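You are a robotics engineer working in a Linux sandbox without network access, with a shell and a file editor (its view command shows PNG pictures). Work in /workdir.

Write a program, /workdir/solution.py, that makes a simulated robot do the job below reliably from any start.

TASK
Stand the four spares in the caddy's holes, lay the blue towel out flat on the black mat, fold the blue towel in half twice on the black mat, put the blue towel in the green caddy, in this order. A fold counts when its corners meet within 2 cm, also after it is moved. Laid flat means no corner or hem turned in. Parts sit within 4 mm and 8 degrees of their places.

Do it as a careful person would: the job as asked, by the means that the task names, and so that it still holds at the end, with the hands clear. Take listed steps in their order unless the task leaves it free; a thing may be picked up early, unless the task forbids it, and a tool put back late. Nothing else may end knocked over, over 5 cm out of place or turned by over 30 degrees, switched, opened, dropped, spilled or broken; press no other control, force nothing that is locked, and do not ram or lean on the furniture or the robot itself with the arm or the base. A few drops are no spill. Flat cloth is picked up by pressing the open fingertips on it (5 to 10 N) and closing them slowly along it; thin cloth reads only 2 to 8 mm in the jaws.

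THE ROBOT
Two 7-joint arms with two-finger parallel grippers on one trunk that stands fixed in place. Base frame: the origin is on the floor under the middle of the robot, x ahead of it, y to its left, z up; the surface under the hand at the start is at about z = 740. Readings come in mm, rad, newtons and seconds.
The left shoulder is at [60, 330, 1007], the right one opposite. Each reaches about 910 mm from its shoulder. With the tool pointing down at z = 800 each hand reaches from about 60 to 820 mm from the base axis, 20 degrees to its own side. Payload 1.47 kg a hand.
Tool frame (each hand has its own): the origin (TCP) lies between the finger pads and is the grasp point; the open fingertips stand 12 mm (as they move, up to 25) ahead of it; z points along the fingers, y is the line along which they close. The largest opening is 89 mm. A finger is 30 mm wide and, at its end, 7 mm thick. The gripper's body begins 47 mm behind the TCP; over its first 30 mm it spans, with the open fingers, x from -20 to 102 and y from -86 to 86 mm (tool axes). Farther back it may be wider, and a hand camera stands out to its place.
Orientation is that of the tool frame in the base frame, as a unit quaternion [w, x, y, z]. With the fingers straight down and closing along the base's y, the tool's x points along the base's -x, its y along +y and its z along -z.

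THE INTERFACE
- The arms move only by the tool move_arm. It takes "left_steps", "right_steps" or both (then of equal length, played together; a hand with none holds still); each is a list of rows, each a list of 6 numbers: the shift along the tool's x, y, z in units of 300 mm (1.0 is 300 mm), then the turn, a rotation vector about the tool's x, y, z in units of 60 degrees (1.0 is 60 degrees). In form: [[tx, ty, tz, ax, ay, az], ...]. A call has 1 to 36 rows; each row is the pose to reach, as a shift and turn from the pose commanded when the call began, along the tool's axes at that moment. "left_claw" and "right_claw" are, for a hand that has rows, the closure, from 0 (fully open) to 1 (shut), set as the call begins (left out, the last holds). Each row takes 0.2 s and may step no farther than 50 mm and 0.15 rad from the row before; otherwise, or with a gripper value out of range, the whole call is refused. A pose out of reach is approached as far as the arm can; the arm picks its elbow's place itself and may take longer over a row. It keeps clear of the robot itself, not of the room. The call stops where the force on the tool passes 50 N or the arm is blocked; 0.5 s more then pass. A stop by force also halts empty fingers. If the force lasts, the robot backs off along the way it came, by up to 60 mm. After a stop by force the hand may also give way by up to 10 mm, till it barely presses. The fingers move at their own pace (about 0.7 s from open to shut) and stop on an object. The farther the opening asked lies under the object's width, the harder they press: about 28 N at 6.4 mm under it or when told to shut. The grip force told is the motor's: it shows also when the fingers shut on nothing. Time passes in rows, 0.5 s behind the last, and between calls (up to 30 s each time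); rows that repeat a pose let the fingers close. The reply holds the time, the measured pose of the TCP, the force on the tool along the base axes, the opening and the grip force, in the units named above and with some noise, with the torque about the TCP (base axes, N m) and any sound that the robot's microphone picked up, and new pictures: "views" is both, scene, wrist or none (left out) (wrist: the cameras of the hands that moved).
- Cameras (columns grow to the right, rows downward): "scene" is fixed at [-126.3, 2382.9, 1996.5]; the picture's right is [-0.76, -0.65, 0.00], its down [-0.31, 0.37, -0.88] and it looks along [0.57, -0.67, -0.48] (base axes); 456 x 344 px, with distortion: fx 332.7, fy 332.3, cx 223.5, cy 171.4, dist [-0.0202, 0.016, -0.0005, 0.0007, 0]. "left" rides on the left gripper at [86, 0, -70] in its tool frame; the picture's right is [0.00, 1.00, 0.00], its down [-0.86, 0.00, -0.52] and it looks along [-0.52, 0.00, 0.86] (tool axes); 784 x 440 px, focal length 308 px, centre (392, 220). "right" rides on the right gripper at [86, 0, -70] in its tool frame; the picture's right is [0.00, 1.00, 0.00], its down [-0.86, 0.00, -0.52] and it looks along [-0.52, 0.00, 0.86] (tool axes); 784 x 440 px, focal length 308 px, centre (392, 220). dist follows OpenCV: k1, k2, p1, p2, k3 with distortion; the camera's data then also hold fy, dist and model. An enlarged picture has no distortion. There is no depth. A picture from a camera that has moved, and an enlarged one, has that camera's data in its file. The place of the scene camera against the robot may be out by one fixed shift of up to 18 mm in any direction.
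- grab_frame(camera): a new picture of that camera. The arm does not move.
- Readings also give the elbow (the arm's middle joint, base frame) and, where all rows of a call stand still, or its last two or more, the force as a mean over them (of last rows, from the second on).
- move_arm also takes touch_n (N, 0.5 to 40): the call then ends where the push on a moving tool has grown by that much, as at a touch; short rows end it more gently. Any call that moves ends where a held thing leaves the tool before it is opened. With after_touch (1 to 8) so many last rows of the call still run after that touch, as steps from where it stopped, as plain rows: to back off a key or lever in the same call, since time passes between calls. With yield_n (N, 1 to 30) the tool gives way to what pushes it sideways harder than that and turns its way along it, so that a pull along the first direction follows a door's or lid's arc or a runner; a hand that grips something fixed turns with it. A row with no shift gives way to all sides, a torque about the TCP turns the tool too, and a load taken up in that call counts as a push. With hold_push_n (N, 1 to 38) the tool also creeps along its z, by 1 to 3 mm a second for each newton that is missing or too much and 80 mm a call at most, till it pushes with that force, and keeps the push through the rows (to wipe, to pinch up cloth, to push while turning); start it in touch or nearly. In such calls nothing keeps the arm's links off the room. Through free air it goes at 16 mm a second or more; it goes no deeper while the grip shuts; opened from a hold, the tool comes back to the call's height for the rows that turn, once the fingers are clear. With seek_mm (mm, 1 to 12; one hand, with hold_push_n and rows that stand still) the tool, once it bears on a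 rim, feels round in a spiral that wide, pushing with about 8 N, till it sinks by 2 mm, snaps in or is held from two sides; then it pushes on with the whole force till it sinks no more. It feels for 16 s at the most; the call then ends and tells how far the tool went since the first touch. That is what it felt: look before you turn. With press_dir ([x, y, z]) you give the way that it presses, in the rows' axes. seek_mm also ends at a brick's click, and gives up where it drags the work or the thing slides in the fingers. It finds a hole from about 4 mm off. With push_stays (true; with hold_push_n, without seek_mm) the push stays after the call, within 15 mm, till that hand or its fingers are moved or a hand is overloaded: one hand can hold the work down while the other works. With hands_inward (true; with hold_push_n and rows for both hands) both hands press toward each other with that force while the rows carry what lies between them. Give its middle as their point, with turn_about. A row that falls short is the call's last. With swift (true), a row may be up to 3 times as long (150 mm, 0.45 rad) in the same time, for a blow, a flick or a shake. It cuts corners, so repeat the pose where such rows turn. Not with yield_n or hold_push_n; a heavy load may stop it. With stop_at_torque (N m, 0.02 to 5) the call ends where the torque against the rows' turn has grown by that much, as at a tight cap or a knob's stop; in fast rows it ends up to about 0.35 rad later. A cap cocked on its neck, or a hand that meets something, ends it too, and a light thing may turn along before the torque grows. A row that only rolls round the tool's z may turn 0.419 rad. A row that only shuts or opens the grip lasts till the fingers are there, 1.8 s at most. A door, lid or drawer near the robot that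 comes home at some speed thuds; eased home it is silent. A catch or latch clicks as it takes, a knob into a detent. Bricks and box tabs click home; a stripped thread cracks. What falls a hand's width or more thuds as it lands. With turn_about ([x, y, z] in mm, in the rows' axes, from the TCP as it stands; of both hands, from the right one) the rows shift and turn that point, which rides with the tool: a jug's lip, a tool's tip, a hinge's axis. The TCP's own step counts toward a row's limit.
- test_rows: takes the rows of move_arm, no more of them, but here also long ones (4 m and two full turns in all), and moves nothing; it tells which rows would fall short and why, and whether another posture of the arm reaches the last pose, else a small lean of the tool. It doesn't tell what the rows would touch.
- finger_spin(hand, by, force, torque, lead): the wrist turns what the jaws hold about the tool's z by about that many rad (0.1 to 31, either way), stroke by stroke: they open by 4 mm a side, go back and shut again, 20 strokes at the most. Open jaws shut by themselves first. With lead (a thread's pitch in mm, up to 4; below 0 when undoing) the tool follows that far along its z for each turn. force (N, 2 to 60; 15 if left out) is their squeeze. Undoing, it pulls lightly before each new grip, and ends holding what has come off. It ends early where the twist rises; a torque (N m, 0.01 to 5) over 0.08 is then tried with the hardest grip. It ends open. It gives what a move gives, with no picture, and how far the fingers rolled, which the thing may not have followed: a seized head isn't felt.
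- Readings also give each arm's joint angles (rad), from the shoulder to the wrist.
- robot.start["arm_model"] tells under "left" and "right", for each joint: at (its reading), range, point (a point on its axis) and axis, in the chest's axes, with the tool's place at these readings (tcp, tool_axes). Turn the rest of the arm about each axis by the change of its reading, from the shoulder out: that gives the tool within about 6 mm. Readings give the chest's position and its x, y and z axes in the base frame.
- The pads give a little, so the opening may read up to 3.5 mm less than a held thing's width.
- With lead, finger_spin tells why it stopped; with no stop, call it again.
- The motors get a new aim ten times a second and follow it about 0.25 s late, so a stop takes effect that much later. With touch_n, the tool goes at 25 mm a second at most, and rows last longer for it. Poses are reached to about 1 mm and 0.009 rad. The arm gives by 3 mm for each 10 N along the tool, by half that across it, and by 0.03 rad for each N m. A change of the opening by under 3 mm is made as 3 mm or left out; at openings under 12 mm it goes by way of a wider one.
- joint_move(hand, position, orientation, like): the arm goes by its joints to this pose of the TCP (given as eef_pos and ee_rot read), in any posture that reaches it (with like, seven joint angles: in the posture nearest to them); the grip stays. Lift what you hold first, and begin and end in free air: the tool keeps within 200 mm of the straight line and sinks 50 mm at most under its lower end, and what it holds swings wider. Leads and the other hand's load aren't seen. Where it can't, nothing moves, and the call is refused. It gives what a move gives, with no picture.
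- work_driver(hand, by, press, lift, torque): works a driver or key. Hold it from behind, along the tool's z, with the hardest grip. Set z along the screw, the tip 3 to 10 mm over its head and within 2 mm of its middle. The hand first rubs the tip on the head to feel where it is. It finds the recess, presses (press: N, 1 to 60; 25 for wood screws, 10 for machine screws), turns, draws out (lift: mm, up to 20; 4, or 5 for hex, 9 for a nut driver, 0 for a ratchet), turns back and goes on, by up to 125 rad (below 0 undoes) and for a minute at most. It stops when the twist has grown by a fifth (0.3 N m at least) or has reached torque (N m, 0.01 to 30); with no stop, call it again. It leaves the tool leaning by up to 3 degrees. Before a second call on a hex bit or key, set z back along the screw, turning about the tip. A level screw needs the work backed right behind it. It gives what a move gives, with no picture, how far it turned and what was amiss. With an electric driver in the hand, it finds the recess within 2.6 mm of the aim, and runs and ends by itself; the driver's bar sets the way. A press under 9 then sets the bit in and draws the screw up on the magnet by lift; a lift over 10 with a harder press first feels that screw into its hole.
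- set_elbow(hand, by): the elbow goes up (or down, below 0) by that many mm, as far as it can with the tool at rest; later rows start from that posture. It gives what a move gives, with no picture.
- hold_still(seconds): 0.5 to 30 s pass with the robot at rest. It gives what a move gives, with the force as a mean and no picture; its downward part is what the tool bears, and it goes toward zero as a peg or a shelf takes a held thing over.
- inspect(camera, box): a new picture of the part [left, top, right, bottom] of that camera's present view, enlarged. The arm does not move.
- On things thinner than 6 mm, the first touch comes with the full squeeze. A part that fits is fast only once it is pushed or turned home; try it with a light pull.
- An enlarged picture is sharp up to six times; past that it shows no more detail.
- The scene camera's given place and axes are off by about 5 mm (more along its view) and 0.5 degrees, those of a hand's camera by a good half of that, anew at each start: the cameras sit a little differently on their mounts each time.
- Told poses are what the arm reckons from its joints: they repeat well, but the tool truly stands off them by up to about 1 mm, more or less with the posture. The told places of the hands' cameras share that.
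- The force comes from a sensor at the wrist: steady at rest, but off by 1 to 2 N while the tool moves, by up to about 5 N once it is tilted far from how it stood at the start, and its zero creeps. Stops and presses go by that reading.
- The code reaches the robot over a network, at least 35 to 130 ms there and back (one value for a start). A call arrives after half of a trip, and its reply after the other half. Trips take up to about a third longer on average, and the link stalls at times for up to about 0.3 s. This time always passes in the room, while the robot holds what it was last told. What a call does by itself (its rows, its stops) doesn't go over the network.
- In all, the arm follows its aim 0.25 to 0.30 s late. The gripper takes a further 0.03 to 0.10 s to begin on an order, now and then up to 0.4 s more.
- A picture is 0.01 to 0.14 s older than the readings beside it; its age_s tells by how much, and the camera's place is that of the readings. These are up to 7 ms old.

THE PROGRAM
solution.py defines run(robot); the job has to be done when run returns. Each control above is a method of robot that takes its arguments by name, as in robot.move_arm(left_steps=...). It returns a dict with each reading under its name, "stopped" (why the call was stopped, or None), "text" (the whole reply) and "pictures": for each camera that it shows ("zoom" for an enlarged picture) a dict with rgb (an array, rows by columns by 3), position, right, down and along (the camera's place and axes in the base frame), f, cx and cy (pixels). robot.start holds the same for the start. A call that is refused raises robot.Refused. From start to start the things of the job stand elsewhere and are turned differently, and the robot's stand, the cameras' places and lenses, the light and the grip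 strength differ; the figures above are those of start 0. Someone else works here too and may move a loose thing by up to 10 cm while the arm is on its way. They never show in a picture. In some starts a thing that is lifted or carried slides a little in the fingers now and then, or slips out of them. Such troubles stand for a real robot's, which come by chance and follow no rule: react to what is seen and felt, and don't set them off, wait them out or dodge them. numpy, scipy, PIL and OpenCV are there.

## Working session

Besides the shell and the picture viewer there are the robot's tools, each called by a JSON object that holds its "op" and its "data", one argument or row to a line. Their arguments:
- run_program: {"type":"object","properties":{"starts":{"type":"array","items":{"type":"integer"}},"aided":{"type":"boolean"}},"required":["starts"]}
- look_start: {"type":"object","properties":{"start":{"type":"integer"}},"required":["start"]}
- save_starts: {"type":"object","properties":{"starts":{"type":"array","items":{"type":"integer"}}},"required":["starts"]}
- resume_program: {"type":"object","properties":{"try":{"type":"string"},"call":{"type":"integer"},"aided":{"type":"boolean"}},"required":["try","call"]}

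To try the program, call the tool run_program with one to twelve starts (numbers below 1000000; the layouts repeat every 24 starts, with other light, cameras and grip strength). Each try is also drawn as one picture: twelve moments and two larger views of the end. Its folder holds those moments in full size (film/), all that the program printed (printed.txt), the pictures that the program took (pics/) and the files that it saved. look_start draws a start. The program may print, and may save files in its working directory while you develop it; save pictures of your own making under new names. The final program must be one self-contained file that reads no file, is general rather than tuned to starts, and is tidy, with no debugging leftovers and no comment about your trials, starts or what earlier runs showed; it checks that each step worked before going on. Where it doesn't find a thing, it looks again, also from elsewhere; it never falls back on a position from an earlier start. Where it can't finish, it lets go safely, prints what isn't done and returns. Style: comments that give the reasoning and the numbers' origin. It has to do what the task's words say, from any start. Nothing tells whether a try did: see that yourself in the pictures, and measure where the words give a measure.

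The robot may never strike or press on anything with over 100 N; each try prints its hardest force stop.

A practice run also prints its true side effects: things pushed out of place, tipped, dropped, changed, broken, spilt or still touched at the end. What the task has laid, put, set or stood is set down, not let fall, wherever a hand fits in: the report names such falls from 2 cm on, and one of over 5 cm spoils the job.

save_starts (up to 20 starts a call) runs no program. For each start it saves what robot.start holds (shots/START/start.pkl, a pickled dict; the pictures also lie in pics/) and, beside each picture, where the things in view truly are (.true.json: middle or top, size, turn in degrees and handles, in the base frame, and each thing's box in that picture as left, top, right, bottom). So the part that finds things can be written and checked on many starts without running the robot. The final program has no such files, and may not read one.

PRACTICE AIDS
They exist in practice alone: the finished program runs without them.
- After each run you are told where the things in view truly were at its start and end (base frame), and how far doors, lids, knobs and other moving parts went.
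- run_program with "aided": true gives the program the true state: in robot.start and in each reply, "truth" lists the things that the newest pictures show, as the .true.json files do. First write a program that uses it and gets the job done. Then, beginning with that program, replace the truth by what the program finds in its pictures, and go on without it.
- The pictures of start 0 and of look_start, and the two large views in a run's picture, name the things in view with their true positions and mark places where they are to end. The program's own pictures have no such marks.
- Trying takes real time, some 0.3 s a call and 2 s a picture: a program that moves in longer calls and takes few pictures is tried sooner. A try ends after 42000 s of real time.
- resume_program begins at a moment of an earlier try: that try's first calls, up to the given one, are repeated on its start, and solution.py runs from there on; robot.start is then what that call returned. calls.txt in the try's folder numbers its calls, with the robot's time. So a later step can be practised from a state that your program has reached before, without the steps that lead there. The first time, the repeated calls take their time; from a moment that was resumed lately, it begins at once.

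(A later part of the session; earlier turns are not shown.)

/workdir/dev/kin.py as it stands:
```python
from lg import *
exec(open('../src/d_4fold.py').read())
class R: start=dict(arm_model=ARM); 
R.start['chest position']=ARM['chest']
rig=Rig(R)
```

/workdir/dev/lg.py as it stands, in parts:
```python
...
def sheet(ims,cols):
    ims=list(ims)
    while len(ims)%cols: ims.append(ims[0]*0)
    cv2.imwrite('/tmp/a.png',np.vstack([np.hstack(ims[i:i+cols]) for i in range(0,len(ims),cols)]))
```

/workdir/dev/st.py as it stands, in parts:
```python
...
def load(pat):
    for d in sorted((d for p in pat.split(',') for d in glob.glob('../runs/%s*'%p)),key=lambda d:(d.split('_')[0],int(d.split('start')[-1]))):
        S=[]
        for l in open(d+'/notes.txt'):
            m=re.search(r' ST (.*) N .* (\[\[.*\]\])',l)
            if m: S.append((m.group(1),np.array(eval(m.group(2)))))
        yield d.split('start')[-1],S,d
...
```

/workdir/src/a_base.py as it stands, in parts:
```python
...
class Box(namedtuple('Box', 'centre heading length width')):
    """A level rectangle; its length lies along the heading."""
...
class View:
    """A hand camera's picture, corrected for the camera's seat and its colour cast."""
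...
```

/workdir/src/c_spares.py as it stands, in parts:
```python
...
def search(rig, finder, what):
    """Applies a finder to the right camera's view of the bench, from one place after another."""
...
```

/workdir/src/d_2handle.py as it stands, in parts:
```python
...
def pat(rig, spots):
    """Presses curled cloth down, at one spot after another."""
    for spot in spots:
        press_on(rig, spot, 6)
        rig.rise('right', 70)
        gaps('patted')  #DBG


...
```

```bash
cd /workdir/src; cat b_find.py c_spares.py
```

```text
# ---------------------------------------------------------------------------------- finding things

# rings: (radius, height) of the coloured part of the body. plain: from where to where it is white or steel.
# hole: its width in the caddy's block. grip: how far above its foot a spare is taken, near its top so
# that the fingers clear the block.
Spare = namedtuple('Spare', 'name colour width height rings plain hole grip')
TUBE = Spare('tube spanner', None, 22, 70, ((11, 0), (11, 70)), (0, 70), 23.3, 60)
POT = Spare('grease pot', 'blue', 41, 54, ((20, 14), (21.5, 54)), (0, 14), 41.3, 48)
CARTON = Spare('plug carton', 'yellow', 24, 75, ((17, 0), (17, 75)), (0, 0), 25.5, 63)
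PHIAL = Spare('oil phial', 'orange', 32, 84, ((16, 0), (16, 61), (11, 67)), (30, 57), 33.4, 59)
# The narrow gaps between the holes suit this order best.
SPARES = (TUBE, POT, CARTON, PHIAL)

# foot: the middle of the bottom face. heading: of a side if it stands, of its top if it lies.
# misfit: how far (mm) the outline seen is from the one expected.
Place = namedtuple('Place', 'foot heading lying misfit')
Caddy = namedtuple('Caddy', 'box block holes')   # the box heads toward the block's end
Bench = namedtuple('Bench', 'mat edge')          # edge: the x of the table's near edge


def find_mat(view):
    """The mat is the large patch darker than the table (0.6 times as bright) and without colour."""
    grid = np.stack(np.meshgrid(np.arange(400., 1000, 2), np.arange(-500., 400, 2), [MAT]), -1)[:, :, 0]
    pixels = view.pixels(grid)
    grey, saturation = sample(view.grey, pixels), sample(view.saturation, pixels)
    plain = view.inside(pixels) & (saturation < 0.2)
    ahead = plain & (pixels[..., 1] < 250)         # the fingers begin below this row
    limit = cv2.threshold(grey[ahead].clip(0, 255).astype(np.uint8), 0, 255, cv2.THRESH_OTSU)[0]
    level = np.median(grey[ahead & (grey < limit)])
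    found = patches(opened(plain & (grey < 1.28 * level) & (grey > 0.72 * level), 15), 150 ** 2)
    if found:
        mat = Box.around((found[0] - .5) * 2 + grid[0, 0, :2])
        if area_of(found[0]) * 4 > 0.7 * mat.length * mat.width:
            return mat


def find_edge(view, mat):
    """The table's near edge is the change of colour before the mat that runs along the mat's whole width."""
    points = np.array([[mat.point(-mat.length / 2 - before, left, TABLE) for left in np.arange(-0.5, 0.5, 0.01) * mat.width]
                       for before in range(10, 80)])
    colours = np.array([sample(np.log(view.rgb[..., channel] + 10), view.pixels(points)) for channel in range(3)])
    change = np.median(gaussian_filter1d(colours, 1.5, axis=1, order=1), 2)
    return points[np.linalg.norm(change, axis=0).argmax(), :, 0].mean()


def white_balance(view, area):
    """The gains that make an area grey on the whole."""
    grid = [area.point(ahead * area.length, left * area.width)
            for ahead in np.linspace(-0.2, 0.4, 20) for left in np.linspace(-0.4, 0.4, 30)]
    pixels = view.pixels(grid)
    columns, rows = pixels[view.inside(pixels)].astype(int).T
    colour = np.median(view.rgb[rows, columns], 0)
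    return colour.mean() / colour


def find_caddy(view):
    """The green tray, and the wooden block across one end of it."""
    green = opened(view.mask('green'), 2)
    found = patches(cv2.dilate(green, np.ones((3, 3))), 2000)
    if not found or not view.inside(found[0]).all():
        return None
    box = Box.around(view.on_level(found[0], CADDY_RIM))
    if box.width > box.length:
        box = Box.around(view.on_level(found[0], CADDY_RIM), box.heading + 90)
    rows, columns = np.nonzero(opened(view.mask('wood') & (view.saturation < COLOURS['orange'][2])))
    wood = view.on_level(np.c_[columns, rows] + .5, BLOCK_TOP)
    wood = wood[box.holds(wood)]
    if len(wood) < 200:
        return None
    if np.median(box.local(wood)[:, 0]) < 0:
        box = box._replace(heading=wrap(box.heading + 180))
    # The block takes up the last 60 mm of the tray.
    return Caddy(box, Box(box.point(box.length / 2 - 32), box.heading, 60, box.width), {})


def outline_of(spare, width, heading, count=32):
    """Points along the outline of a spare's cross-section, or of its hole."""
    ring = circle(width / 2, count)
    if spare is CARTON:
        ring = (ring * (width / 2) / np.abs(ring).max(1, keepdims=True)) @ turn(UP, -heading)[:2, :2]
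    return np.c_[ring, np.zeros(count)]


def contrast(view, image, centres, outer, inner):
    """How much higher the image is on the outer outline than on the inner, all the way round.

    It is the mean of the two weakest of eight sectors, so a mere arc of an edge does not count.
    """
    step = sample(image, view.pixels(centres[:, None] + outer)) - sample(image, view.pixels(centres[:, None] + inner))
    return np.sort(step.reshape(len(centres), 8, -1).mean(2), 1)[:, :2].mean(1)


def best_spot(score, box, z, step=1.5):
    """Where in the box the score is highest: first on a grid, then to a fifth of a millimetre."""
    def grid(reach_ahead, reach_left, step):
        ahead, left = np.meshgrid(np.arange(-reach_ahead, reach_ahead, step), np.arange(-reach_left, reach_left, step))
        return np.c_[ahead.ravel(), left.ravel(), 0 * left.ravel()] @ turn(UP, -box.heading)

    spots = box.point(z=z) + grid(box.length / 2, box.width / 2, step)
    spots = spots[score(spots).argmax()] + grid(3, 3, 0.2)
    scores = score(spots)
    return spots[scores >= scores.max() - 0.1 * abs(scores.max())].mean(0), scores.max()


def find_hole(view, caddy, spare):
    """The middle of the spare's hole: the spot with wood all round an outline of its size."""
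    wood = np.log(view.rgb[..., 0] + 10)          # the block's top is redder and lighter than any hole
    outer, inner = (outline_of(spare, spare.hole + more, caddy.box.heading) for more in (3, -3))
    hole, score = best_spot(lambda spots: contrast(view, wood, spots, outer, inner), caddy.block, BLOCK_TOP)
    DBG['hole'] = score  #DBG
    return hole if score > 0.25 else None


def middle_of(spare, place):
    return place.foot + spare.height / 2 * (toward(place.heading) if place.lying else UP)


def fit_standing(view, spare, pixels):
    """The place where the standing spare's outline matches that of these pixels best.

    Convex outlines are compared by how far they reach in each of 24 directions.
    """
    ways = circle(1, 24)
    section = circle(1, 4, 45) if spare is CARTON else circle(1, 24)
    body = np.vstack([np.c_[radius * section, np.full(len(section), z)] for radius, z in spare.rings])
    reach = (pixels @ ways.T).max(0) + 0.5
    rough = view.on_level((pixels.min(0) + pixels.max(0)) / 2, MAT + 25)
    scale = (view.eye[2] - MAT - 25) / view.focal

    def misfit(values):
        return scale * ((view.pixels(at_height(values, MAT) + body @ turn(UP, -values[2])) @ ways.T).max(0) - reach)

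    fit = min((least_squares(misfit, [*rough[:2], heading], loss='soft_l1', max_nfev=25) for heading in (0, 45)),
              key=lambda fit: fit.cost)
    return Place(at_height(fit.x, MAT), fit.x[2], False, float(np.sqrt(np.mean(fit.fun ** 2))))


def find_lying(view, spare, area):
    """A lying spare is a bar lighter than what is round it, with its colour and its plain part in their order."""
    reach = np.arange(-50, 51, 2.)
    grid = np.array([[area.point(ahead, left, MAT + spare.width / 2) for left in np.arange(-50, area.width + 51, 2) - area.width / 2]
                     for ahead in np.arange(-50, area.length + 51, 2) - area.length / 2])
    pixels = view.pixels(grid)
    light = sample(np.log(view.value + 10), pixels)
    if spare is TUBE:                                 # no colour at all may be near, as the carton can glare white
        colour = cv2.dilate(sample(np.float32(view.saturation > 0.35), pixels), np.ones((7, 7)))
    else:
        colour = sample(np.float32(view.mask(spare.colour)), pixels)
    length, best = spare.rings[-1][1], (-np.inf,)
    for heading in range(0, 180 if spare in (TUBE, CARTON) else 360, 4):
        along, across = (np.stack(np.meshgrid(reach, reach, indexing='ij'), -1) @ turn(UP, heading)[:2, :2]).transpose(2, 0, 1)
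        outside = np.maximum(np.abs(along) - length / 2, np.abs(across) - spare.width / 2)
        bar, rim = outside < 0, np.abs(outside - 3) < 3
        order = np.where((spare.plain[0] < along + length / 2) & (along + length / 2 < spare.plain[1]), -1, 1)
        score = (cv2.filter2D(light, -1, bar / bar.sum() - rim / rim.sum())
                 + cv2.filter2D(colour, -1, order * bar / bar.sum()))[25:-25, 25:-25]
        spot = np.unravel_index(score.argmax(), score.shape)
        best = max(best, (score[spot], heading + area.heading, spot))
    score, heading, spot = best
    DBG['lying'] = score  #DBG
    return Place(grid[25:, 25:][spot] - length / 2 * toward(heading), heading, True, 0.) if score > 0.62 else None


def find_tube(view, area):
    """A standing tube shows as a bright ring round a dark bore."""
    light = np.log(view.grey + 10)
    ring, bore, beside = (outline_of(TUBE, width, 0, 16) for width in (20, 13, 27))

    def score(spots):
        return np.minimum(contrast(view, light, spots, ring, bore), contrast(view, light, spots, ring, beside) + 0.3)

    top, strength = best_spot(score, area, MAT + TUBE.height, 2)
    DBG['tube'] = strength  #DBG
    return Place(at_height(top, MAT), 0., False, 0.) if strength > 0.35 else None


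def find_standing(view, spare, area):
    """The place within the area where the spare's colour looks most like it standing, or None."""
    if spare is TUBE:
        return find_tube(view, area)
    # Glare bleaches parts of a top, and the label parts the phial's colour in two; both lie within 18 mm of colour.
    mask = opened(view.mask(spare.colour), 2)
    size = int(36 * view.focal / (view.eye[2] - MAT - 30)) | 1
    near = cv2.dilate(mask, cv2.getStructuringElement(cv2.MORPH_ELLIPSE, (size, size)))
    if spare is not PHIAL:
        mask |= opened(near & (view.value > 215) & (view.saturation < 0.45), 5)
    count, labels = cv2.connectedComponents(near if spare is PHIAL else cv2.dilate(mask, np.ones((5, 5))))
    places = []
    for label in range(1, count):
        rows, columns = np.nonzero(mask & (labels == label))
        pixels = np.c_[columns, rows] + .5
        size = len(pixels) * ((view.eye[2] - MAT - 30) / view.focal) ** 2
        if 150 < size < 9000 and area.holds(view.on_level(pixels.mean(0), MAT + 30)):
            places.append(fit_standing(view, spare, pixels))
    return min(places, key=lambda place: place.misfit, default=None)


def find_below(view, spare, area):
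    """A spare's place from straight above, where only a standing one fits its outline to within 2 mm."""
    place = find_standing(view, spare, area)
    lies = place.misfit > 2 if place else spare is TUBE
    return find_lying(view, spare, area) if lies else place


# ---------------------------------------------------------------------------------- the bench

# From 430 mm up a camera takes in 600 by 1100 mm; its fingers hide only what is nearer than x = 540.
LOOKOUT = {hand: np.array([600., 200. * SIDE[hand], MAT + 430]) for hand in HANDS}
# Other viewpoints, as offsets from the first.
ELSEWHERE = np.array([[0, 0, 0], [70, 0, -40], [-40, 90, -20], [50, 170, -50], [40, -110, -30]], float)


def park(rig, hand):
    """Draws a hand back toward its shoulder, out of the other's way."""
    rig.move({hand: (np.array([450., 330. * SIDE[hand] - 60 * (hand == 'right') * SIDE[hand], 1120.]), tool(0, LOOK_DOWN))})


def look_from(rig, hand, eye, axes=tool(0, LOOK_DOWN), jaws=None):
    rig.move({hand: looking(eye, axes)}, jaws, rest=1)
    return rig.view(hand)


def search(rig, finder, what):
    """Applies a finder to the right camera's view of the bench, from one place after another."""
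    for offset in ELSEWHERE:
        found = finder(look_from(rig, 'right', LOOKOUT['right'] + offset, jaws=WIDE))
        if found is not None:
            return found
    raise Setback(f'{what} is not to be seen')


def set_up(rig):
    """Brings both cameras over the bench, calibrates them and returns the bench."""
    for hand in HANDS:
        rig.posture(hand, looking(LOOKOUT[hand]))
    views = {hand: rig.view(hand) for hand in HANDS}
    for hand in HANDS:
        rig.calibrate(hand, [View(rig.robot.start['pictures'][hand]), views[hand]])
    park(rig, 'left')
    # The bench as a whole is grey enough to find the mat by; the mat then gives the exact balance.
    rig.gains['right'] = white_balance(views['right'], around(LOOKOUT['right'] + [90, 150, 0], 400))
    mat = search(rig, find_mat, 'the mat')
    rig.gains = {hand: white_balance(views[hand], mat) for hand in HANDS}
    note('SETUP', repr(dict(mat=[mat.centre.round(1).tolist(), *np.round(mat[1:], 1).tolist()], shift={h: v.round(2).tolist() for h, v in rig.shift.items()}, gains={h: v.round(3).tolist() for h, v in rig.gains.items()})))  #DBG
    return Bench(mat, find_edge(rig.view('right'), mat))


# ---------------------------------------------------------------------------------- the spares

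LEAN = 25                     # with this lean the arm reaches the block, and the camera sees the hole
CLEAR = MAT + 135             # at this height of the TCP the fingers pass over every standing spare
PROBES = ((0, 0), (-1.2, 0.5), (1.2, 0.5), (0, 1.2), (-1.2, -0.7), (1.2, -0.7), (-2.4, 0), (2.4, 0), (0, -1.2), (0, 0))
ROOM = 14                     # the jaws open this much wider than a spare to go down round it


def clearance(point, axes, opening, others):
    """The least gap between the gripper and other spares, given as {spare: place}."""
    # A finger is 8 mm thick at its tip and its links stand out more and more toward the body.
    shell = [(x, side * (opening / 2 + out), z) for side in (1, -1) for x in (-15, 0, 15)
             for z, out in ((20, 0), (20, 8), (0, 9), (-12, 14), (-25, 24), (-40, 40))]
    shell += [(x, y, z) for x in (-20, 20, 60, 102) for y in range(-60, 61, 30) for z in (-47, -77)]
    shell = point + np.array(shell) @ axes.T
    gap = 50.
    for spare, place in others.items():
        way = toward(place.heading) if place.lying else UP
        along = (shell - place.foot) @ way
        beside = np.linalg.norm(shell - place.foot - along[:, None] * way, axis=1) - spare.rings[-1][0] - 3 * (spare is PHIAL)
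        gap = min(gap, np.maximum(beside, np.maximum(along - spare.height, -along)).min())
    return gap


def grasp_of(spare, place, heading):
    """The spare is held by the ends of the pads, 14 mm ahead of the TCP."""
    axes = tool(heading, LEAN)
    return place.foot + spare.grip * UP - 14 * axes[:, 2], axes


def best_heading(rig, spare, place, others):
    """The heading that leaves the fingers most room, else the easiest, and that room."""
    easy = bearing('right', place.foot) / 2
    if spare is CARTON:
        headings = [wrap(place.heading, 90) + quarter for quarter in (-90, 0, 90)]
    else:
        headings = range(-40, 81, 10)
    rooms = {heading: clearance(*grasp_of(spare, place, heading), spare.width + ROOM, others)
             for heading in headings
             if -50 <= heading <= 85 and rig.reaches('right', grasp_of(spare, place, heading))}
    if not rooms:
        return easy, -50.
    heading = max(rooms, key=lambda heading: min(rooms[heading], 12) - 0.05 * abs(heading - easy))
    return heading, rooms[heading]


def look_down_on(rig, spare, place, others):
    """A spare's place from close above it; it may have been moved or have fallen over."""
    for _ in range(3):
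        middle = at_height(middle_of(spare, place), CLEAR + 100)
        view = look_from(rig, 'right', middle, tool(best_heading(rig, spare, place, others)[0], LEAN), spare.width + ROOM)
        place = find_below(view, spare, around(middle, 110))
        if place is None:
            raise Setback(f'the {spare.name} is no longer where it was')
        if distance(middle_of(spare, place)[:2], middle[:2]) < 8:
            break
    return place


def holds(rig, spare):
    return -1.8 < rig.opening('right') - spare.width < 3


def check_held(rig, spare):
    if not holds(rig, spare):
        raise Setback(f'the {spare.name} is not in the jaws')


def go_round(rig, spare, pose):
    """Lowers the open fingers on either side of a spare, gently, in case it has been moved."""
    rig.move({'right': pose}, step=5, touch_n=4)
    if rig.stopped:
        raise Setback(f'a finger met something beside the {spare.name}')


def close_on(rig, spare, point):
    """Closes the jaws; returns where the given point of the spare then is in the tool's frame."""
    # 3 mm under the width holds firmly and spares the carton.
    rig.grip('right', spare.width - 3)
    check_held(rig, spare)
    held = rig.axes('right').T @ (point - rig.position('right'))
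    return held * [1, 0, 1]                        # the jaws have centred it


def pick(rig, spare, place, others):
    """Grips a standing spare; returns where its foot is in the tool's frame."""
    point, axes = grasp_of(spare, place, best_heading(rig, spare, place, others)[0])
    rig.move({'right': (at_height(point, CLEAR), axes)})
    go_round(rig, spare, (point, axes))
    view = rig.view('right')
    seen = find_standing(view, spare, around(place.foot, 30))
    note('between', spare.name, seen and (seen.foot - place.foot, seen.misfit))  #DBG
    if seen is None or distance(seen.foot, place.foot) > 6:
        keep(view, 'not between', [place.foot], true=False)  #DBG
        raise Setback(f'the {spare.name} is not between the fingers')
    return close_on(rig, spare, place.foot)


def lower_to_touch(rig, depth, step=4):
    rig.move({'right': (rig.position('right') - depth * UP, None)}, step=step, touch_n=3)


def insert(rig, spare, held, caddy):
    """Carries the held spare to its hole and lets it down to the caddy's floor; returns the hole."""
    # The carton has to be square to its hole. The tube's is next to the wall, which the wrist
    # keeps off by leaning toward it.
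    axes = tool(caddy.box.heading - 20 * (spare is TUBE), LEAN)

    def over(point, z):
        return at_height(point, z) - axes @ held, axes

    def foot():
        return rig.position('right') + rig.axes('right') @ held

    high = MAT + PHIAL.height + 10
    front = -55 * toward(caddy.box.heading)
    hole = caddy.holes[spare]
    rig.rise('right', high - foot()[2])
    rig.move({'right': [over(hole + front, high), over(hole + front, BLOCK_TOP + 25)]}, rest=2)
    check_held(rig, spare)
    hole = find_hole(rig.view('right'), Caddy(caddy.box, around(hole, 24), None), spare)
    if hole is None:
        raise Setback(f'the hole for the {spare.name} is no longer where it was')
    rig.move({'right': [over(hole, BLOCK_TOP + 25), over(hole, BLOCK_TOP + 12)]}, rest=1)
    # The arm misses a pose by up to 1 mm and half a degree, and the hole is only 0.7 mm wider a side.
    # Rubbed round on the rim, a tall spare tilts in the jaws; so it is lifted between probes.
    for offset in PROBES:
        rig.move({'right': [(rig.position('right') + at_height(point, BLOCK_TOP + 3) - foot(), None)
                            for point in (foot(), hole[:2] + offset)]}, rest=1)
        lower_to_touch(rig, 10, 1.5)
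        note('probe', spare.name, offset, foot() - hole, bool(rig.stopped))  #DBG
        check_held(rig, spare)
        if not rig.stopped:
            lower_to_touch(rig, foot()[2] - CADDY_FLOOR + 1.5)
            break
    note('first touch', spare.name, foot() - hole, rig.opening('right'))  #DBG
    if rig.stopped and foot()[2] > CADDY_FLOOR + 6:
        check_held(rig, spare)
        rig.play({'right': [rig.pose('right')] * 4}, hold_push_n=6, seek_mm=4,
                 press_dir=(rig.axes('right').T @ -UP).tolist())
        note('seek', foot() - hole, str(rig.stopped)[30:100])  #DBG
    check_held(rig, spare)
    # It may have slid in the jaws, so half of the hole's depth is taken as being in.
    if foot()[2] > BLOCK_TOP - 14:
        raise Setback(f'the {spare.name} did not go into its hole')
    return hole


def let_go(rig, spare, room=5):
    """Opens just enough to be free, as the gaps beside a seated spare are 14 mm, and draws off."""
    rig.grip('right', spare.width + room)
    rig.move({'right': (at_height(rig.position('right'), CLEAR + 5), None)}, step=25)


def put_back(rig, spare, pose):
    """Stands the held spare where it was taken from, so that it can be gripped afresh."""
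    high = pose[0][2] + PHIAL.height + 10
    rig.move({'right': [(at_height(rig.position('right'), high), None), (at_height(pose[0], high), pose[1]),
                        raised(pose, 20)]})
    lower_to_touch(rig, 30)
    let_go(rig, spare, ROOM)


def seat(rig, spare, place, others, caddy):
    held = pick(rig, spare, place, others)
    taken = rig.pose('right')
    try:
        hole = insert(rig, spare, held, caddy)
    except Setback:
        if holds(rig, spare):
            put_back(rig, spare, taken)
        raise
    let_go(rig, spare)
    # From straight above only its top shows, and that has to lie over the hole.
    view = look_from(rig, 'right', at_height(hole, CLEAR + 108), tool(caddy.box.heading - 20 * (spare is TUBE), LEAN))
    seen = find_standing(view, spare, around(hole, 36))
    note('seated', spare.name, seen and (seen.foot - hole, seen.misfit))  #DBG
    if seen is None or distance(seen.foot[:2], hole[:2]) > 7:
        keep(view, 'not seated')  #DBG
        raise Setback(f'the {spare.name} does not stand in its hole')


WAIST = 35                    # this far from its foot, any of the spares is near its balance


def grip_lying(rig, spare, waist, axes, opening):
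    """Grips a lying spare with the fingertips 3 mm over the mat; returns the pose."""
    pose = at_height(waist, MAT + 3 + 15 * abs(axes[2, 0])) - finger_length(spare.width) * axes[:, 2], axes
    rig.move({'right': [raised(pose, 110), raised(pose, 45)]}, opening)
    go_round(rig, spare, pose)
    close_on(rig, spare, waist)
    return pose


def line_up(rig, spare, place, spot):
    """Lays a fallen spare on the spot, along the arm's bearing; returns its new place."""
    waist = place.foot + WAIST * toward(place.heading)
    easy = bearing('right', waist)
    axes = reach_down(rig, 'right', waist, easy + wrap(place.heading - easy, 180))
    if axes is None:
        raise Setback(f'the {spare.name} lies out of reach')
    # Where the reach keeps the jaws askew to it, they open wider and turn it as they close.
    askew = wrap(place.heading - heading_of(axes[:, 0]))
    slant = np.radians(min(abs(wrap(askew, 180)), 50))
    point = grip_lying(rig, spare, waist, axes, spare.width / np.cos(slant) + 30 * np.tan(slant) + ROOM)[0]
    swing = turn(UP, bearing('right', spot) - heading_of(axes[:, 0]))
    goal = at_height(spot, waist[2]) + swing @ (point - waist), swing @ axes
    rig.move({'right': [raised((point, axes), 50), raised(goal, 50), raised(goal, 8)]})
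    lower_to_touch(rig, 9)
    check_held(rig, spare)
    let_go(rig, spare, ROOM)
    heading = bearing('right', spot) + 180 * (abs(askew) > 90)
    return Place(at_height(spot, waist[2]) - WAIST * toward(heading), heading, True, 0.)


def stand_up(rig, spare, place):
    """Stands up a spare that lies along the arm's bearing, by a quarter turn of the wrist."""
    waist = place.foot + WAIST * toward(place.heading)
    easy = bearing('right', waist)
    # Leaning back by more than this, the camera would come too near the mat.
    first, last = (-20, 70) if abs(wrap(place.heading - easy)) < 90 else (60, -30)
    rest = outstretched('right', at_height(waist, CLEAR + 20), 10)
    rig.posture('right', rest)
    point, axes = grip_lying(rig, spare, waist, tool(easy, first), spare.width + ROOM)
    upright = tool(easy, last)
    goal = at_height(waist, MAT) - upright @ axes.T @ (place.foot - point), upright
    rig.move({'right': [raised((point, axes), 45), raised(goal, 35), raised(goal, 12)]})
    lower_to_touch(rig, 25)
    check_held(rig, spare)
    let_go(rig, spare, ROOM)
    rig.move({'right': rest})


def raise_fallen(rig, spare, place, others, mat, feet):
    """Stands a fallen spare up on the near part of the mat, where the hand can lean both ways."""
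    # The ends of the tube and the carton look alike, but the foot stays near to where it was.
    middle = middle_of(spare, place)
    if spare in (TUBE, CARTON) and (middle - feet.get(spare, place.foot)) @ toward(place.heading) < 0:
        place = place._replace(foot=2 * middle - place.foot, heading=place.heading + 180)
    spot = max((mat.point(-120, left) for left in (-70, -115, -25)),
               key=lambda spot: min([150] + [distance(spot, middle_of(*other)) for other in others.items()]))
    place = line_up(rig, spare, place, spot)
    feet[spare] = place.foot
    stand_up(rig, spare, place)


def survey_holes(rig):
    """Finds the caddy with the holes that are empty, and the spares that stand in the others."""
    caddy = search(rig, find_caddy, 'the caddy')
    view = look_from(rig, 'right', caddy.block.point(-40, 10, CLEAR + 125))
    holes = {spare: find_hole(view, caddy, spare) for spare in SPARES}
    seated = [spare for spare in SPARES if holes[spare] is None and find_standing(view, spare, caddy.block)]
    return caddy._replace(holes={spare: hole for spare, hole in holes.items() if hole is not None}), seated


def survey_spares(rig, mat, wanted):
    """Roughly where the wanted spares are. They may have been moved 100 mm, or have fallen off the mat."""
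    area = mat._replace(length=mat.length + 40, width=mat.width + 160)
    places = {}

    def finder(view):
        for spare in wanted:
            place = places.get(spare) or find_standing(view, spare, area) or spare is TUBE and find_lying(view, spare, area)
            if place:
                places[spare] = place
        keep(view, 'survey', [middle_of(s, p) for s, p in places.items()], true=False)  #DBG
        return places if len(places) == len(wanted) else None

    try:
        return search(rig, finder, 'a spare')
    except Setback:
        return places


def free_right_hand(rig):
    """Sets down what the right hand holds and rises clear of the spares."""
    if rig.reply['right_grip_force'] > 5 and rig.opening('right') > TUBE.width - 2:
        lower_to_touch(rig, max(rig.position('right')[2] - MAT - 25, 1))
    rig.grip('right', min(rig.opening('right') + 8, WIDE))
    rig.move({'right': (at_height(rig.position('right'), max(CLEAR + 40, rig.position('right')[2])), None)})


def stand_spares(rig, mat):
    """Seats one spare after another; returns the names of those that it could not."""
    wanted, caddy = list(SPARES), None
    feet, fallen, setbacks = {}, set(), Counter()
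    feet = DBG.get('feet', feet)  #DBG
    for _ in range(DBG.get('goes', 24)):
        spare = None
        try:
            if caddy is None:
                caddy, seated = survey_holes(rig)
                wanted = [spare for spare in wanted if spare not in seated]
            if not wanted:
                break
            places = survey_spares(rig, mat, wanted)
            others = {spare: {s: p for s, p in places.items() if s is not spare} for spare in places}
            ready = [spare for spare in wanted if spare in places and spare in caddy.holes]
            if not ready:
                raise Setback('no spare with an empty hole is to be seen')
            # Take the first in order round which the fingers have 4 mm, else the one with most room.
            # The fallen need much room and so come last; one that keeps failing gives way to the others.
            spare = max(ready, key=lambda s: min(best_heading(rig, s, places[s], others[s])[1], 4)
                        - 100 * (s in fallen) - 20 * (setbacks[s] // 2))
            place = look_down_on(rig, spare, places[spare], others[spare])
            note('place', spare.name, place.foot, place.heading, place.lying, place.misfit, TRUTH.get(spare.name, {}).get('centre'))  #DBG
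            if not place.lying:
                feet[spare] = place.foot
                seat(rig, spare, place, others[spare], caddy)
                wanted.remove(spare)
            elif fallen | {spare} >= set(ready) or spare in fallen:
                raise_fallen(rig, spare, place, others[spare], mat, feet)
                fallen.discard(spare)
            else:
                fallen.add(spare)
        except Setback as setback:
            print(f'Trying again: {setback}.')
            note('SETBACK', setback)  #DBG
            caddy = None
            setbacks[spare] += 1
            free_right_hand(rig)
    return [spare.name for spare in wanted]
```

```bash
cd /workdir/dev; ls; cat lg.py zs.py st.py f8.py
```

```text
both.sh
boxes.py
c1.py
c2.py
c3.py
c4.py
crop.py
cz.py
e1.py
e10.py
e11.py
e12.py
e13.py
e14.py
e15.py
e16.py
e17.py
e18.py
e19.py
e2.py
e20.py
e21.py
e22.py
e23.py
e24.py
e25.py
e26.py
e27.py
e28.py
e29.py
e3.py
e30.py
e31.py
e32.py
e33.py
e4.py
e5.py
e6.py
e7.py
e8.py
e9.py
f1.py
f2.py
f3.py
f4.py
f5.py
f6.py
f7.py
f8.py
fm.py
k1.py
k10.py
k11.py
k12.py
k13.py
k14.py
k15.py
k16.py
k17.py
k18.py
k19.py
k2.py
k20.py
k21.py
k22.py
k23.py
k3.py
k4.py
k5.py
k6.py
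k7.py
k8.py
k9.py
kin.py
lg.py
lib0.py
lib1.py
lib2.py
m1.py
m2.py
m3.py
m4.py
mk.sh
mock.py
n.sh
nf.py
nf2.py
old_d1_air.py
old_d2_air.py
old_d2_pleat.py
old_d4_pageturn.py
pin.py
pol.py
seq.py
sh.py
sim.py
sp.py
st.py
tc.py
te.py
tp.py
tv.py
viz.py
zs.py
import pickle,glob,numpy as np,cv2
for f in ('a_base','b_find','c_spares','d_1see','d_2handle','d_3spread','dbg'): exec(open('/workdir/src/%s.py'%f).read())
note=keep=towel=scene=lambda *a,**k:None
mat=Box(np.array([690,-85,MAT]),0,370,390)
def views(pat,name='towel'):
    for d in sorted(d for p in pat.split(',') for d in glob.glob(f'/workdir/runs/{p}*')):
        try: L=pickle.load(open(d+'/log.pkl','rb'))
        except Exception: continue
        for i,l in enumerate(L):
            n,eye,A,rgb,tr=l[:5]
            if n==name:
                f,c=l[5] if len(l)>5 else (308,(392,220))
                yield d[-11:].split('/')[-1].replace('_start','.')+'/%d'%(i+1),View(dict(right=A[:,0],down=A[:,1],along=A[:,2],position=eye,f=f,cx=c[0],cy=c[1],rgb=rgb)),tr
AREA=mat._replace(centre=mat.point(0, 90), length=mat.length + 160, width=mat.width + 270)
def sheet(ims,cols):
    ims=list(ims)
    while len(ims)%cols: ims.append(ims[0]*0)
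    cv2.imwrite('/tmp/a.png',np.vstack([np.hstack(ims[i:i+cols]) for i in range(0,len(ims),cols)]))
import sys,re
from lg import *
# zs.py RUNS regex cols size [slice] [gain]: kept pictures, raw, contrast-stretched, with true corners
ims=[];S=int(sys.argv[4])
for d in sorted((d for p in sys.argv[1].split(',') for d in glob.glob(f'/workdir/runs/{p}*')),key=lambda d:(d.split('_')[0],int(d.split('start')[-1]))):
    try: L=pickle.load(open(d+'/log.pkl','rb'))
    except Exception: continue
    ps=[(i,l) for i,l in enumerate(L) if re.search(sys.argv[2],l[0])]
    if len(sys.argv)>5: ps=eval('ps[%s]'%sys.argv[5])
    for i,(n,eye,A,rgb,tr,(f,c)) in ps:
        v=View(dict(right=A[:,0],down=A[:,1],along=A[:,2],position=eye,f=f,cx=c[0],cy=c[1],rgb=rgb)); k=S/max(rgb.shape[:2])
        im=np.zeros((S*9//16,S,3),np.uint8); r=cv2.resize(rgb[...,::-1],None,fx=k,fy=k,interpolation=cv2.INTER_AREA); im[:r.shape[0],:r.shape[1]]=r[:len(im),:S]
        if 'blue towel' in tr:
          for j,q in enumerate(tr['blue towel']['own_corners']): cv2.circle(im,tuple(map(int,np.clip(k*v.pixels(q),-99,9999))),2,(0,0,255),1)
        cv2.putText(im,'%s/%d %s %s'%(d.split('start')[-1],i+1,n,rgb.shape[1]),(5,14),0,0.45,(0,255,255)); ims.append(im)
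print(len(ims)); sheet(ims,int(sys.argv[3]))
import glob,re,sys,numpy as np
def load(pat):
    for d in sorted((d for p in pat.split(',') for d in glob.glob('../runs/%s*'%p)),key=lambda d:(d.split('_')[0],int(d.split('start')[-1]))):
        S=[]
        for l in open(d+'/notes.txt'):
            m=re.search(r' ST (.*) N .* (\[\[.*\]\])',l)
            if m: S.append((m.group(1),np.array(eval(m.group(2)))))
        yield d.split('start')[-1],S,d
def f(v): return '('+','.join('%d'%x for x in v)+')'
if __name__=='__main__':
  for n,S,d in load(sys.argv[1]):
    out=[];two=False
    for t,c in S:
        if t.startswith('pile'): two=True
        if t=='flat': two=False
        if t.startswith('pressed'): 
            if two==(sys.argv[2]=='2'): out.append('>'+f(np.array(t[9:-1].split(),float)))
            continue
        if sys.argv[2]=='1' and not two and t.startswith('far'): out.append('%s N%s F%s B%s'%(t,f(c[0]-c[1]),f(c[2]-c[3]),f(c[3]-[700,0,743])))
        if sys.argv[2]=='2' and two and t!='slid': out.append('%s %s'%(t,''.join(f(c[k]-c[3]) for k in (2,0,1)))+(' B'+f(c[3]) if t[-1]=='0' else ''))
    print(n,' | '.join(out))
from st import *
from kin import by_faces,Box
from numpy import array
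np.set_printoptions(precision=0,suppress=True,linewidth=170)
get=lambda l:np.array(eval(re.search(r'\[\[.*\]\]',l).group(0)))
for n,S,d in load(sys.argv[1]):
    L=open(d+'/notes.txt').read().split('\n')
    for j,l in enumerate(L):
        w=l.split()[2:]
        if not w: continue
        if w[0]=='TOWEL': raw=get(l); T=globals().get('T',[])+[raw]
        if w[:2]==['ST','flat']: o=[np.abs(raw-q).sum(1).argmin() for q in get(l)]
        if w[0]=='ends': end=eval(re.search(r'array\([^)]*\)',l).group(0)); A=raw[o]
        if w[0]=='held': P=eval(re.search(r'array\([^)]*\)',l).group(0)); op=w[1]
        if w[:2]==['GAP','fold2'] and 'end' in globals():
            H,La,E=T[-3][o],T[-2][o],T[-1][o]
            ax=by_faces('left',P,29)[1]; tip=P+ax[:,2]*24.2; dd=(tip-H[:2])@ax[:,2]
            print(n,'far',A[2:,0],'near',f(A[0]-[0,0,740]),f(A[1]-[0,0,740]),'tip',tip[:2],op,'d',dd,'end',end[:2],'landz',La[:2,2]-758,'flap',E[:2,0]-end[0],'y',E[:2,1]-end[1],'farmoved',(H-A)[2:,0],(La-A)[2:,0],(E-A)[2:,0],'x',E[[3,2,0,1],0]-E[3,0]); del end
```

```bash
cd /workdir/dev; python3 zs.py 098 'far1' 3 640; python3 st.py 098 1
```

```text
12
48 far0 N(17,-2,35) F(29,-27,-8) B(-16,4,17) | far1 N(17,-2,35) F(26,-24,-7) B(-12,1,12) | >(-29,5) | far2 N(-8,-8,8) F(-7,11,4) B(-12,2,12) | >(8,-12) | far3 N(-6,-6,9) F(-3,3,5) B(-10,2,12)
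49 far0 N(-2,-14,11) F(-4,-38,18) B(3,11,2) | far1 N(-2,-14,12) F(-1,-35,16) B(3,11,2) | >(-3,17) | far2 N(-5,1,12) F(-4,-25,18) B(3,12,2) | >(4,27) | far3 N(-6,5,12) F(-5,0,18) B(3,12,1) | >(7,0) | far3 N(-4,7,13) F(-2,-3,18) B(3,12,1)
50 far0 N(0,-25,-4) F(-7,-26,4) B(15,9,1) | far1 N(0,-25,-4) F(-7,-26,4) B(15,9,1) | >(-3,24) | far2 N(-2,-4,-2) F(-10,-13,2) B(15,9,1) | >(11,14) | far3 N(1,1,2) F(-2,-2,2) B(15,9,1)
51 far0 N(5,-23,4) F(4,-27,5) B(8,8,1) | far1 N(5,-23,4) F(4,-27,5) B(8,8,1) | >(-7,22) | far2 N(1,-5,-2) F(-3,-5,9) B(9,8,1) | >(4,6) | far3 N(1,-3,0) F(0,-1,6) B(9,9,1)
52 far0 N(6,-9,20) F(19,-31,2) B(-9,10,1) | far1 N(6,-9,20) F(19,-31,2) B(-9,10,1) | >(-22,12) | far2 N(-1,-4,-2) F(-4,-2,8) B(-9,10,1)
53 far0 N(7,-5,11) F(10,-32,5) B(-8,11,1) | far1 N(7,-5,11) F(10,-32,5) B(-8,11,1) | >(-13,9) | far2 N(-1,-3,2) F(-2,-14,7) B(-8,11,1) | >(2,16) | far3 N(-1,-2,2) F(-3,-1,7) B(-8,11,1)
54 far0 N(-2,-24,3) F(-3,-29,-1) B(12,9,5) | far1 N(-2,-24,3) F(-3,-29,-1) B(12,9,5) | >(-3,24) | far2 N(-6,-4,6) F(-6,-14,1) B(13,9,4) | >(6,15) | far3 N(-4,0,10) F(-3,-1,1) B(13,10,3)
55 far0 N(-2,-27,6) F(7,-28,7) B(5,6,1) | far1 N(-2,-27,6) F(7,-28,7) B(5,6,1) | >(-10,26) | far2 N(-6,-6,-2) F(-3,1,13) B(5,6,2)
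56 far0 N(0,-26,-2) F(-6,-28,-1) B(12,11,7) | far1 N(0,-26,-2) F(-6,-28,-1) B(12,11,7) | >(-3,25) | far2 N(-2,-5,-3) F(-9,-11,2) B(12,12,6) | >(10,12) | far3 N(1,3,2) F(-2,-1,5) B(13,12,4)
57 far0 N(-10,-29,4) F(-9,-21,-1) B(20,-5,6) | far1 N(-10,-29,4) F(-9,-21,-1) B(20,-5,6) | >(-3,26) | far2 N(-12,-6,0) F(-12,-8,0) B(20,-5,6) | >(13,9) | far3 N(-6,-3,9) F(-3,0,1) B(21,-4,5)
58 far0 N(23,3,13) F(20,-30,-7) B(1,7,9) | far1 N(23,3,13) F(20,-30,-7) B(1,7,9) | >(-23,3) | far2 N(-3,-1,5) F(-3,-4,0) B(1,8,5) | >(4,5) | far3 N(-2,-1,8) F(0,-1,2) B(1,8,5)
59 far0 N(-7,-24,9) F(-5,-29,-2) B(13,10,6) | far1 N(-7,-24,9) F(-5,-29,-2) B(13,10,6) | >(-3,24) | far2 N(-15,-4,12) F(-6,-18,0) B(13,10,6) | >(6,19) | far3 N(-17,1,13) F(-6,5,1) B(13,10,5) | >(7,-6) | far3 N(-17,4,16) F(-1,-2,1) B(14,10,4)
```

View /tmp/a.png

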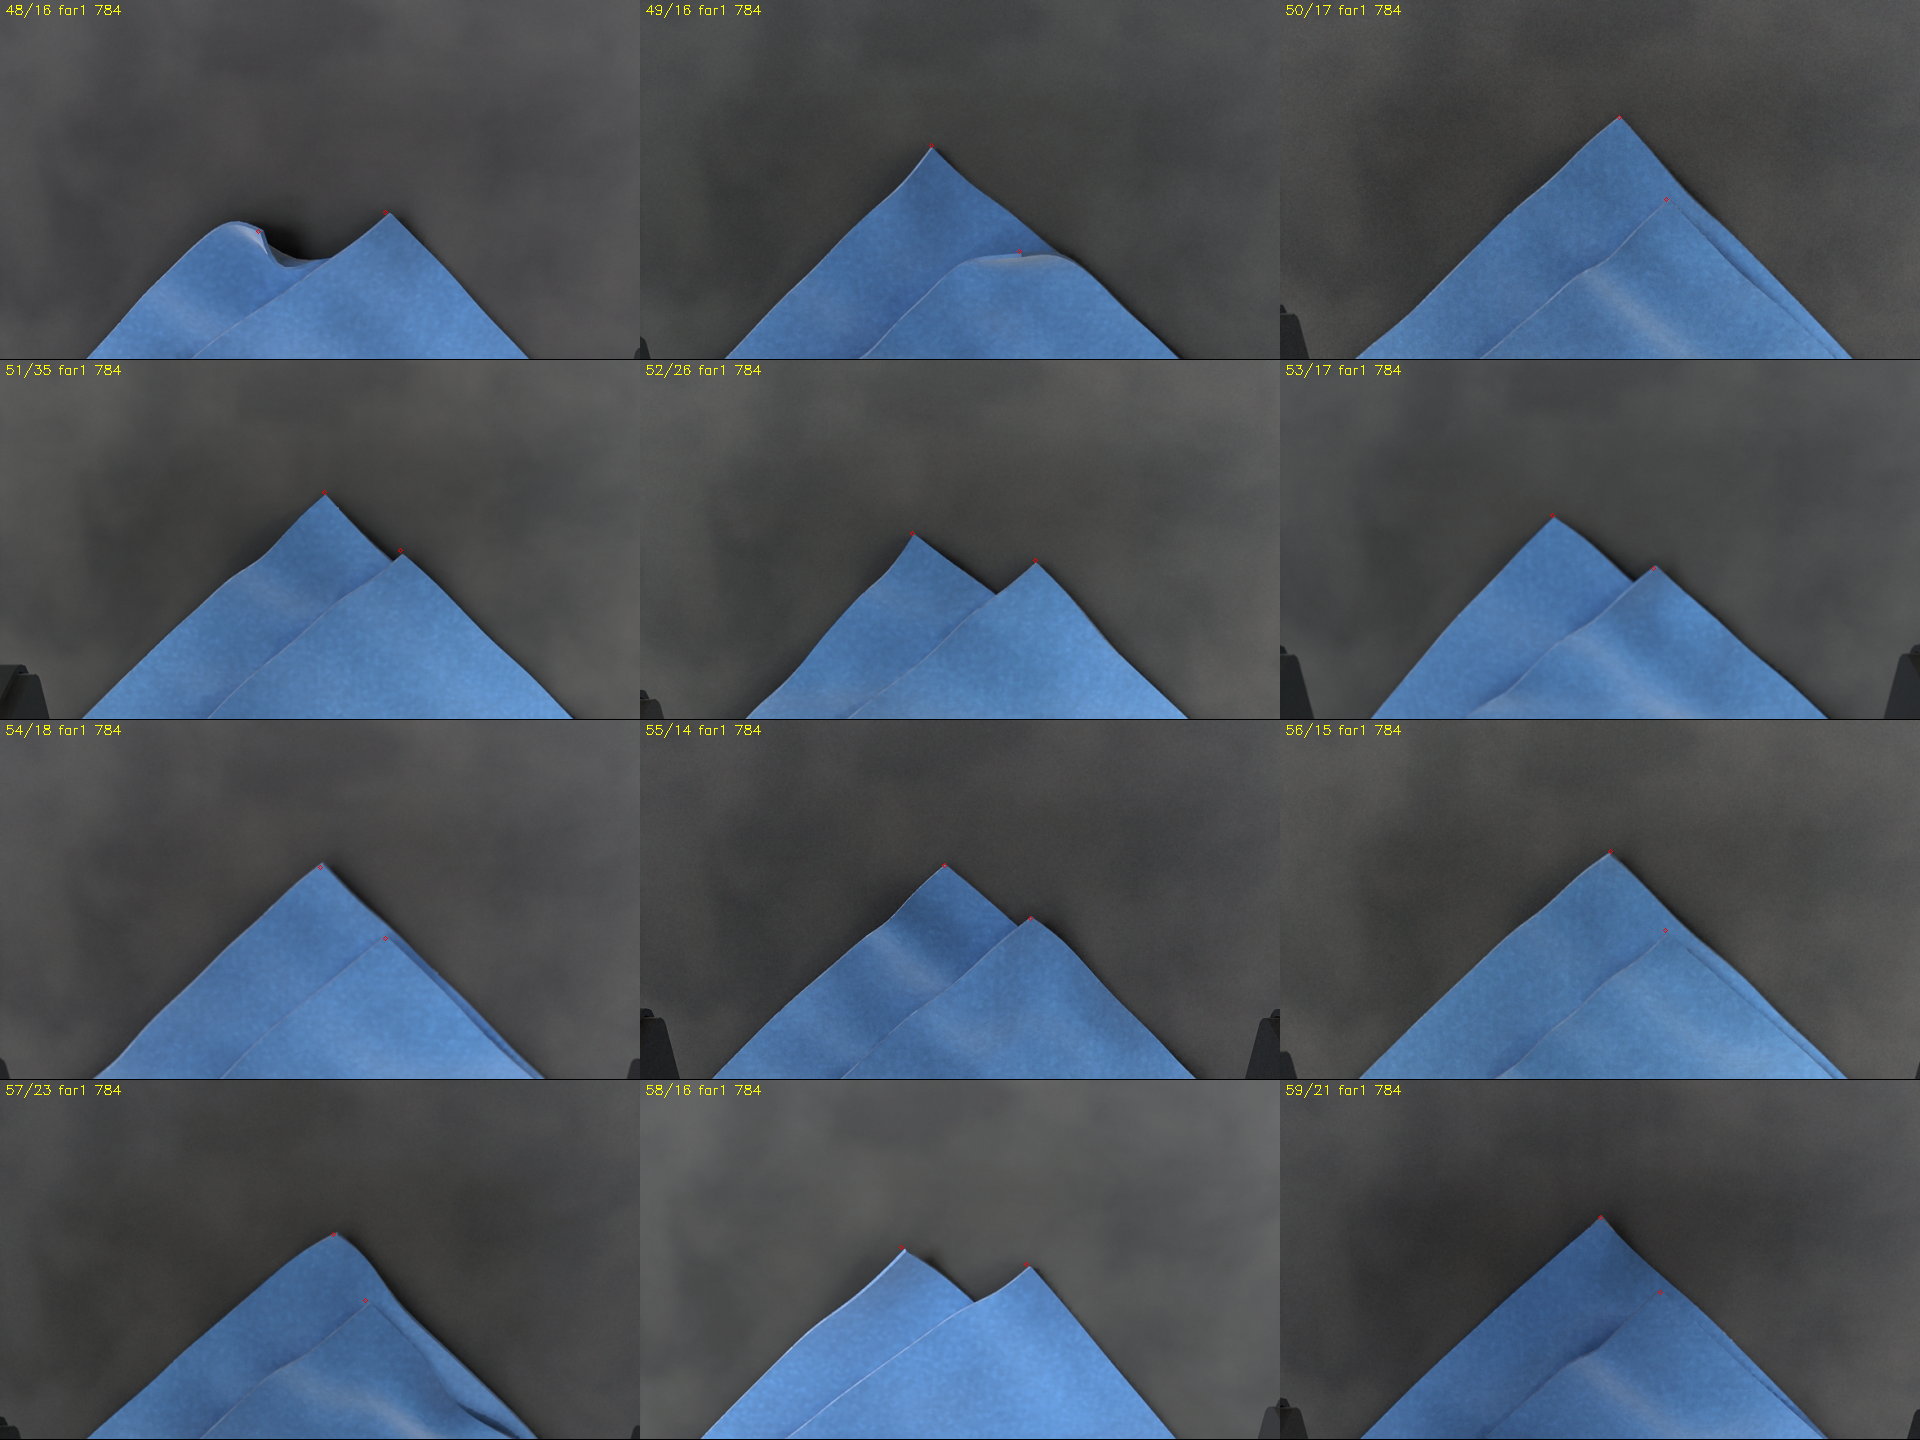

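```bash
cd /workdir/dev; cat > pc.py <<'E'
import sys,re
from lg import *
def closeups(pat,rx):
    for d in sorted((d for p in pat.split(',') for d in glob.glob(f'/workdir/runs/{p}*')),key=lambda d:(d.split('_')[0],int(d.split('start')[-1]))):
        try: L=pickle.load(open(d+'/log.pkl','rb'))
        except Exception: continue
        order=None
        sts=[np.array(eval(m.group(1))) for m in re.finditer(r' ST flat N .* (\[\[.*\]\])',open(d+'/notes.txt').read())]
        for i,(n,eye,A,rgb,tr,(f,c)) in enumerate(L):
            C=np.array(tr['blue towel']['own_corners']) if 'blue towel' in tr else None
            if n=='towel' and C is not None: order=sorted(range(4), key=lambda k: (C[k, 0] > C[:, 0].mean(), -C[k, 1]))
            if re.search(rx,n) and 'frame' in tr:
                yield d.split('start')[-1]+'/%d %s'%(i+1,n),View(dict(right=A[:,0],down=A[:,1],along=A[:,2],position=eye,f=f,cx=c[0],cy=c[1],rgb=rgb)),Box(*tr['frame']),(C[order] if C is not None and order else None)
E
cat > p1.py <<'E'
from pc import *
ims=[]
for n,v,fr,C in list(closeups(sys.argv[1],sys.argv[2]))[int(sys.argv[3]):int(sys.argv[4])]:
    L=np.log(v.rgb+10)
    row=[v.rgb[...,::-1].clip(0,255).astype(np.uint8)]
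    for im,g in ((L[...,0]-L[...,2],3000),(L[...,1:].mean(2),3000)):
        r=cv2.GaussianBlur(im,(0,0),1.2)-cv2.GaussianBlur(im,(0,0),3)
        row.append(cv2.cvtColor((128+g*r).clip(0,255).astype(np.uint8),cv2.COLOR_GRAY2BGR))
    cv2.putText(row[0],n,(90,140),0,0.6,(0,255,255))
    ims+=[r[110:,72:712] for r in row]
sheet(ims,3)
E
python3 p1.py 098 far1 6 12
```

```text
(no output)
```

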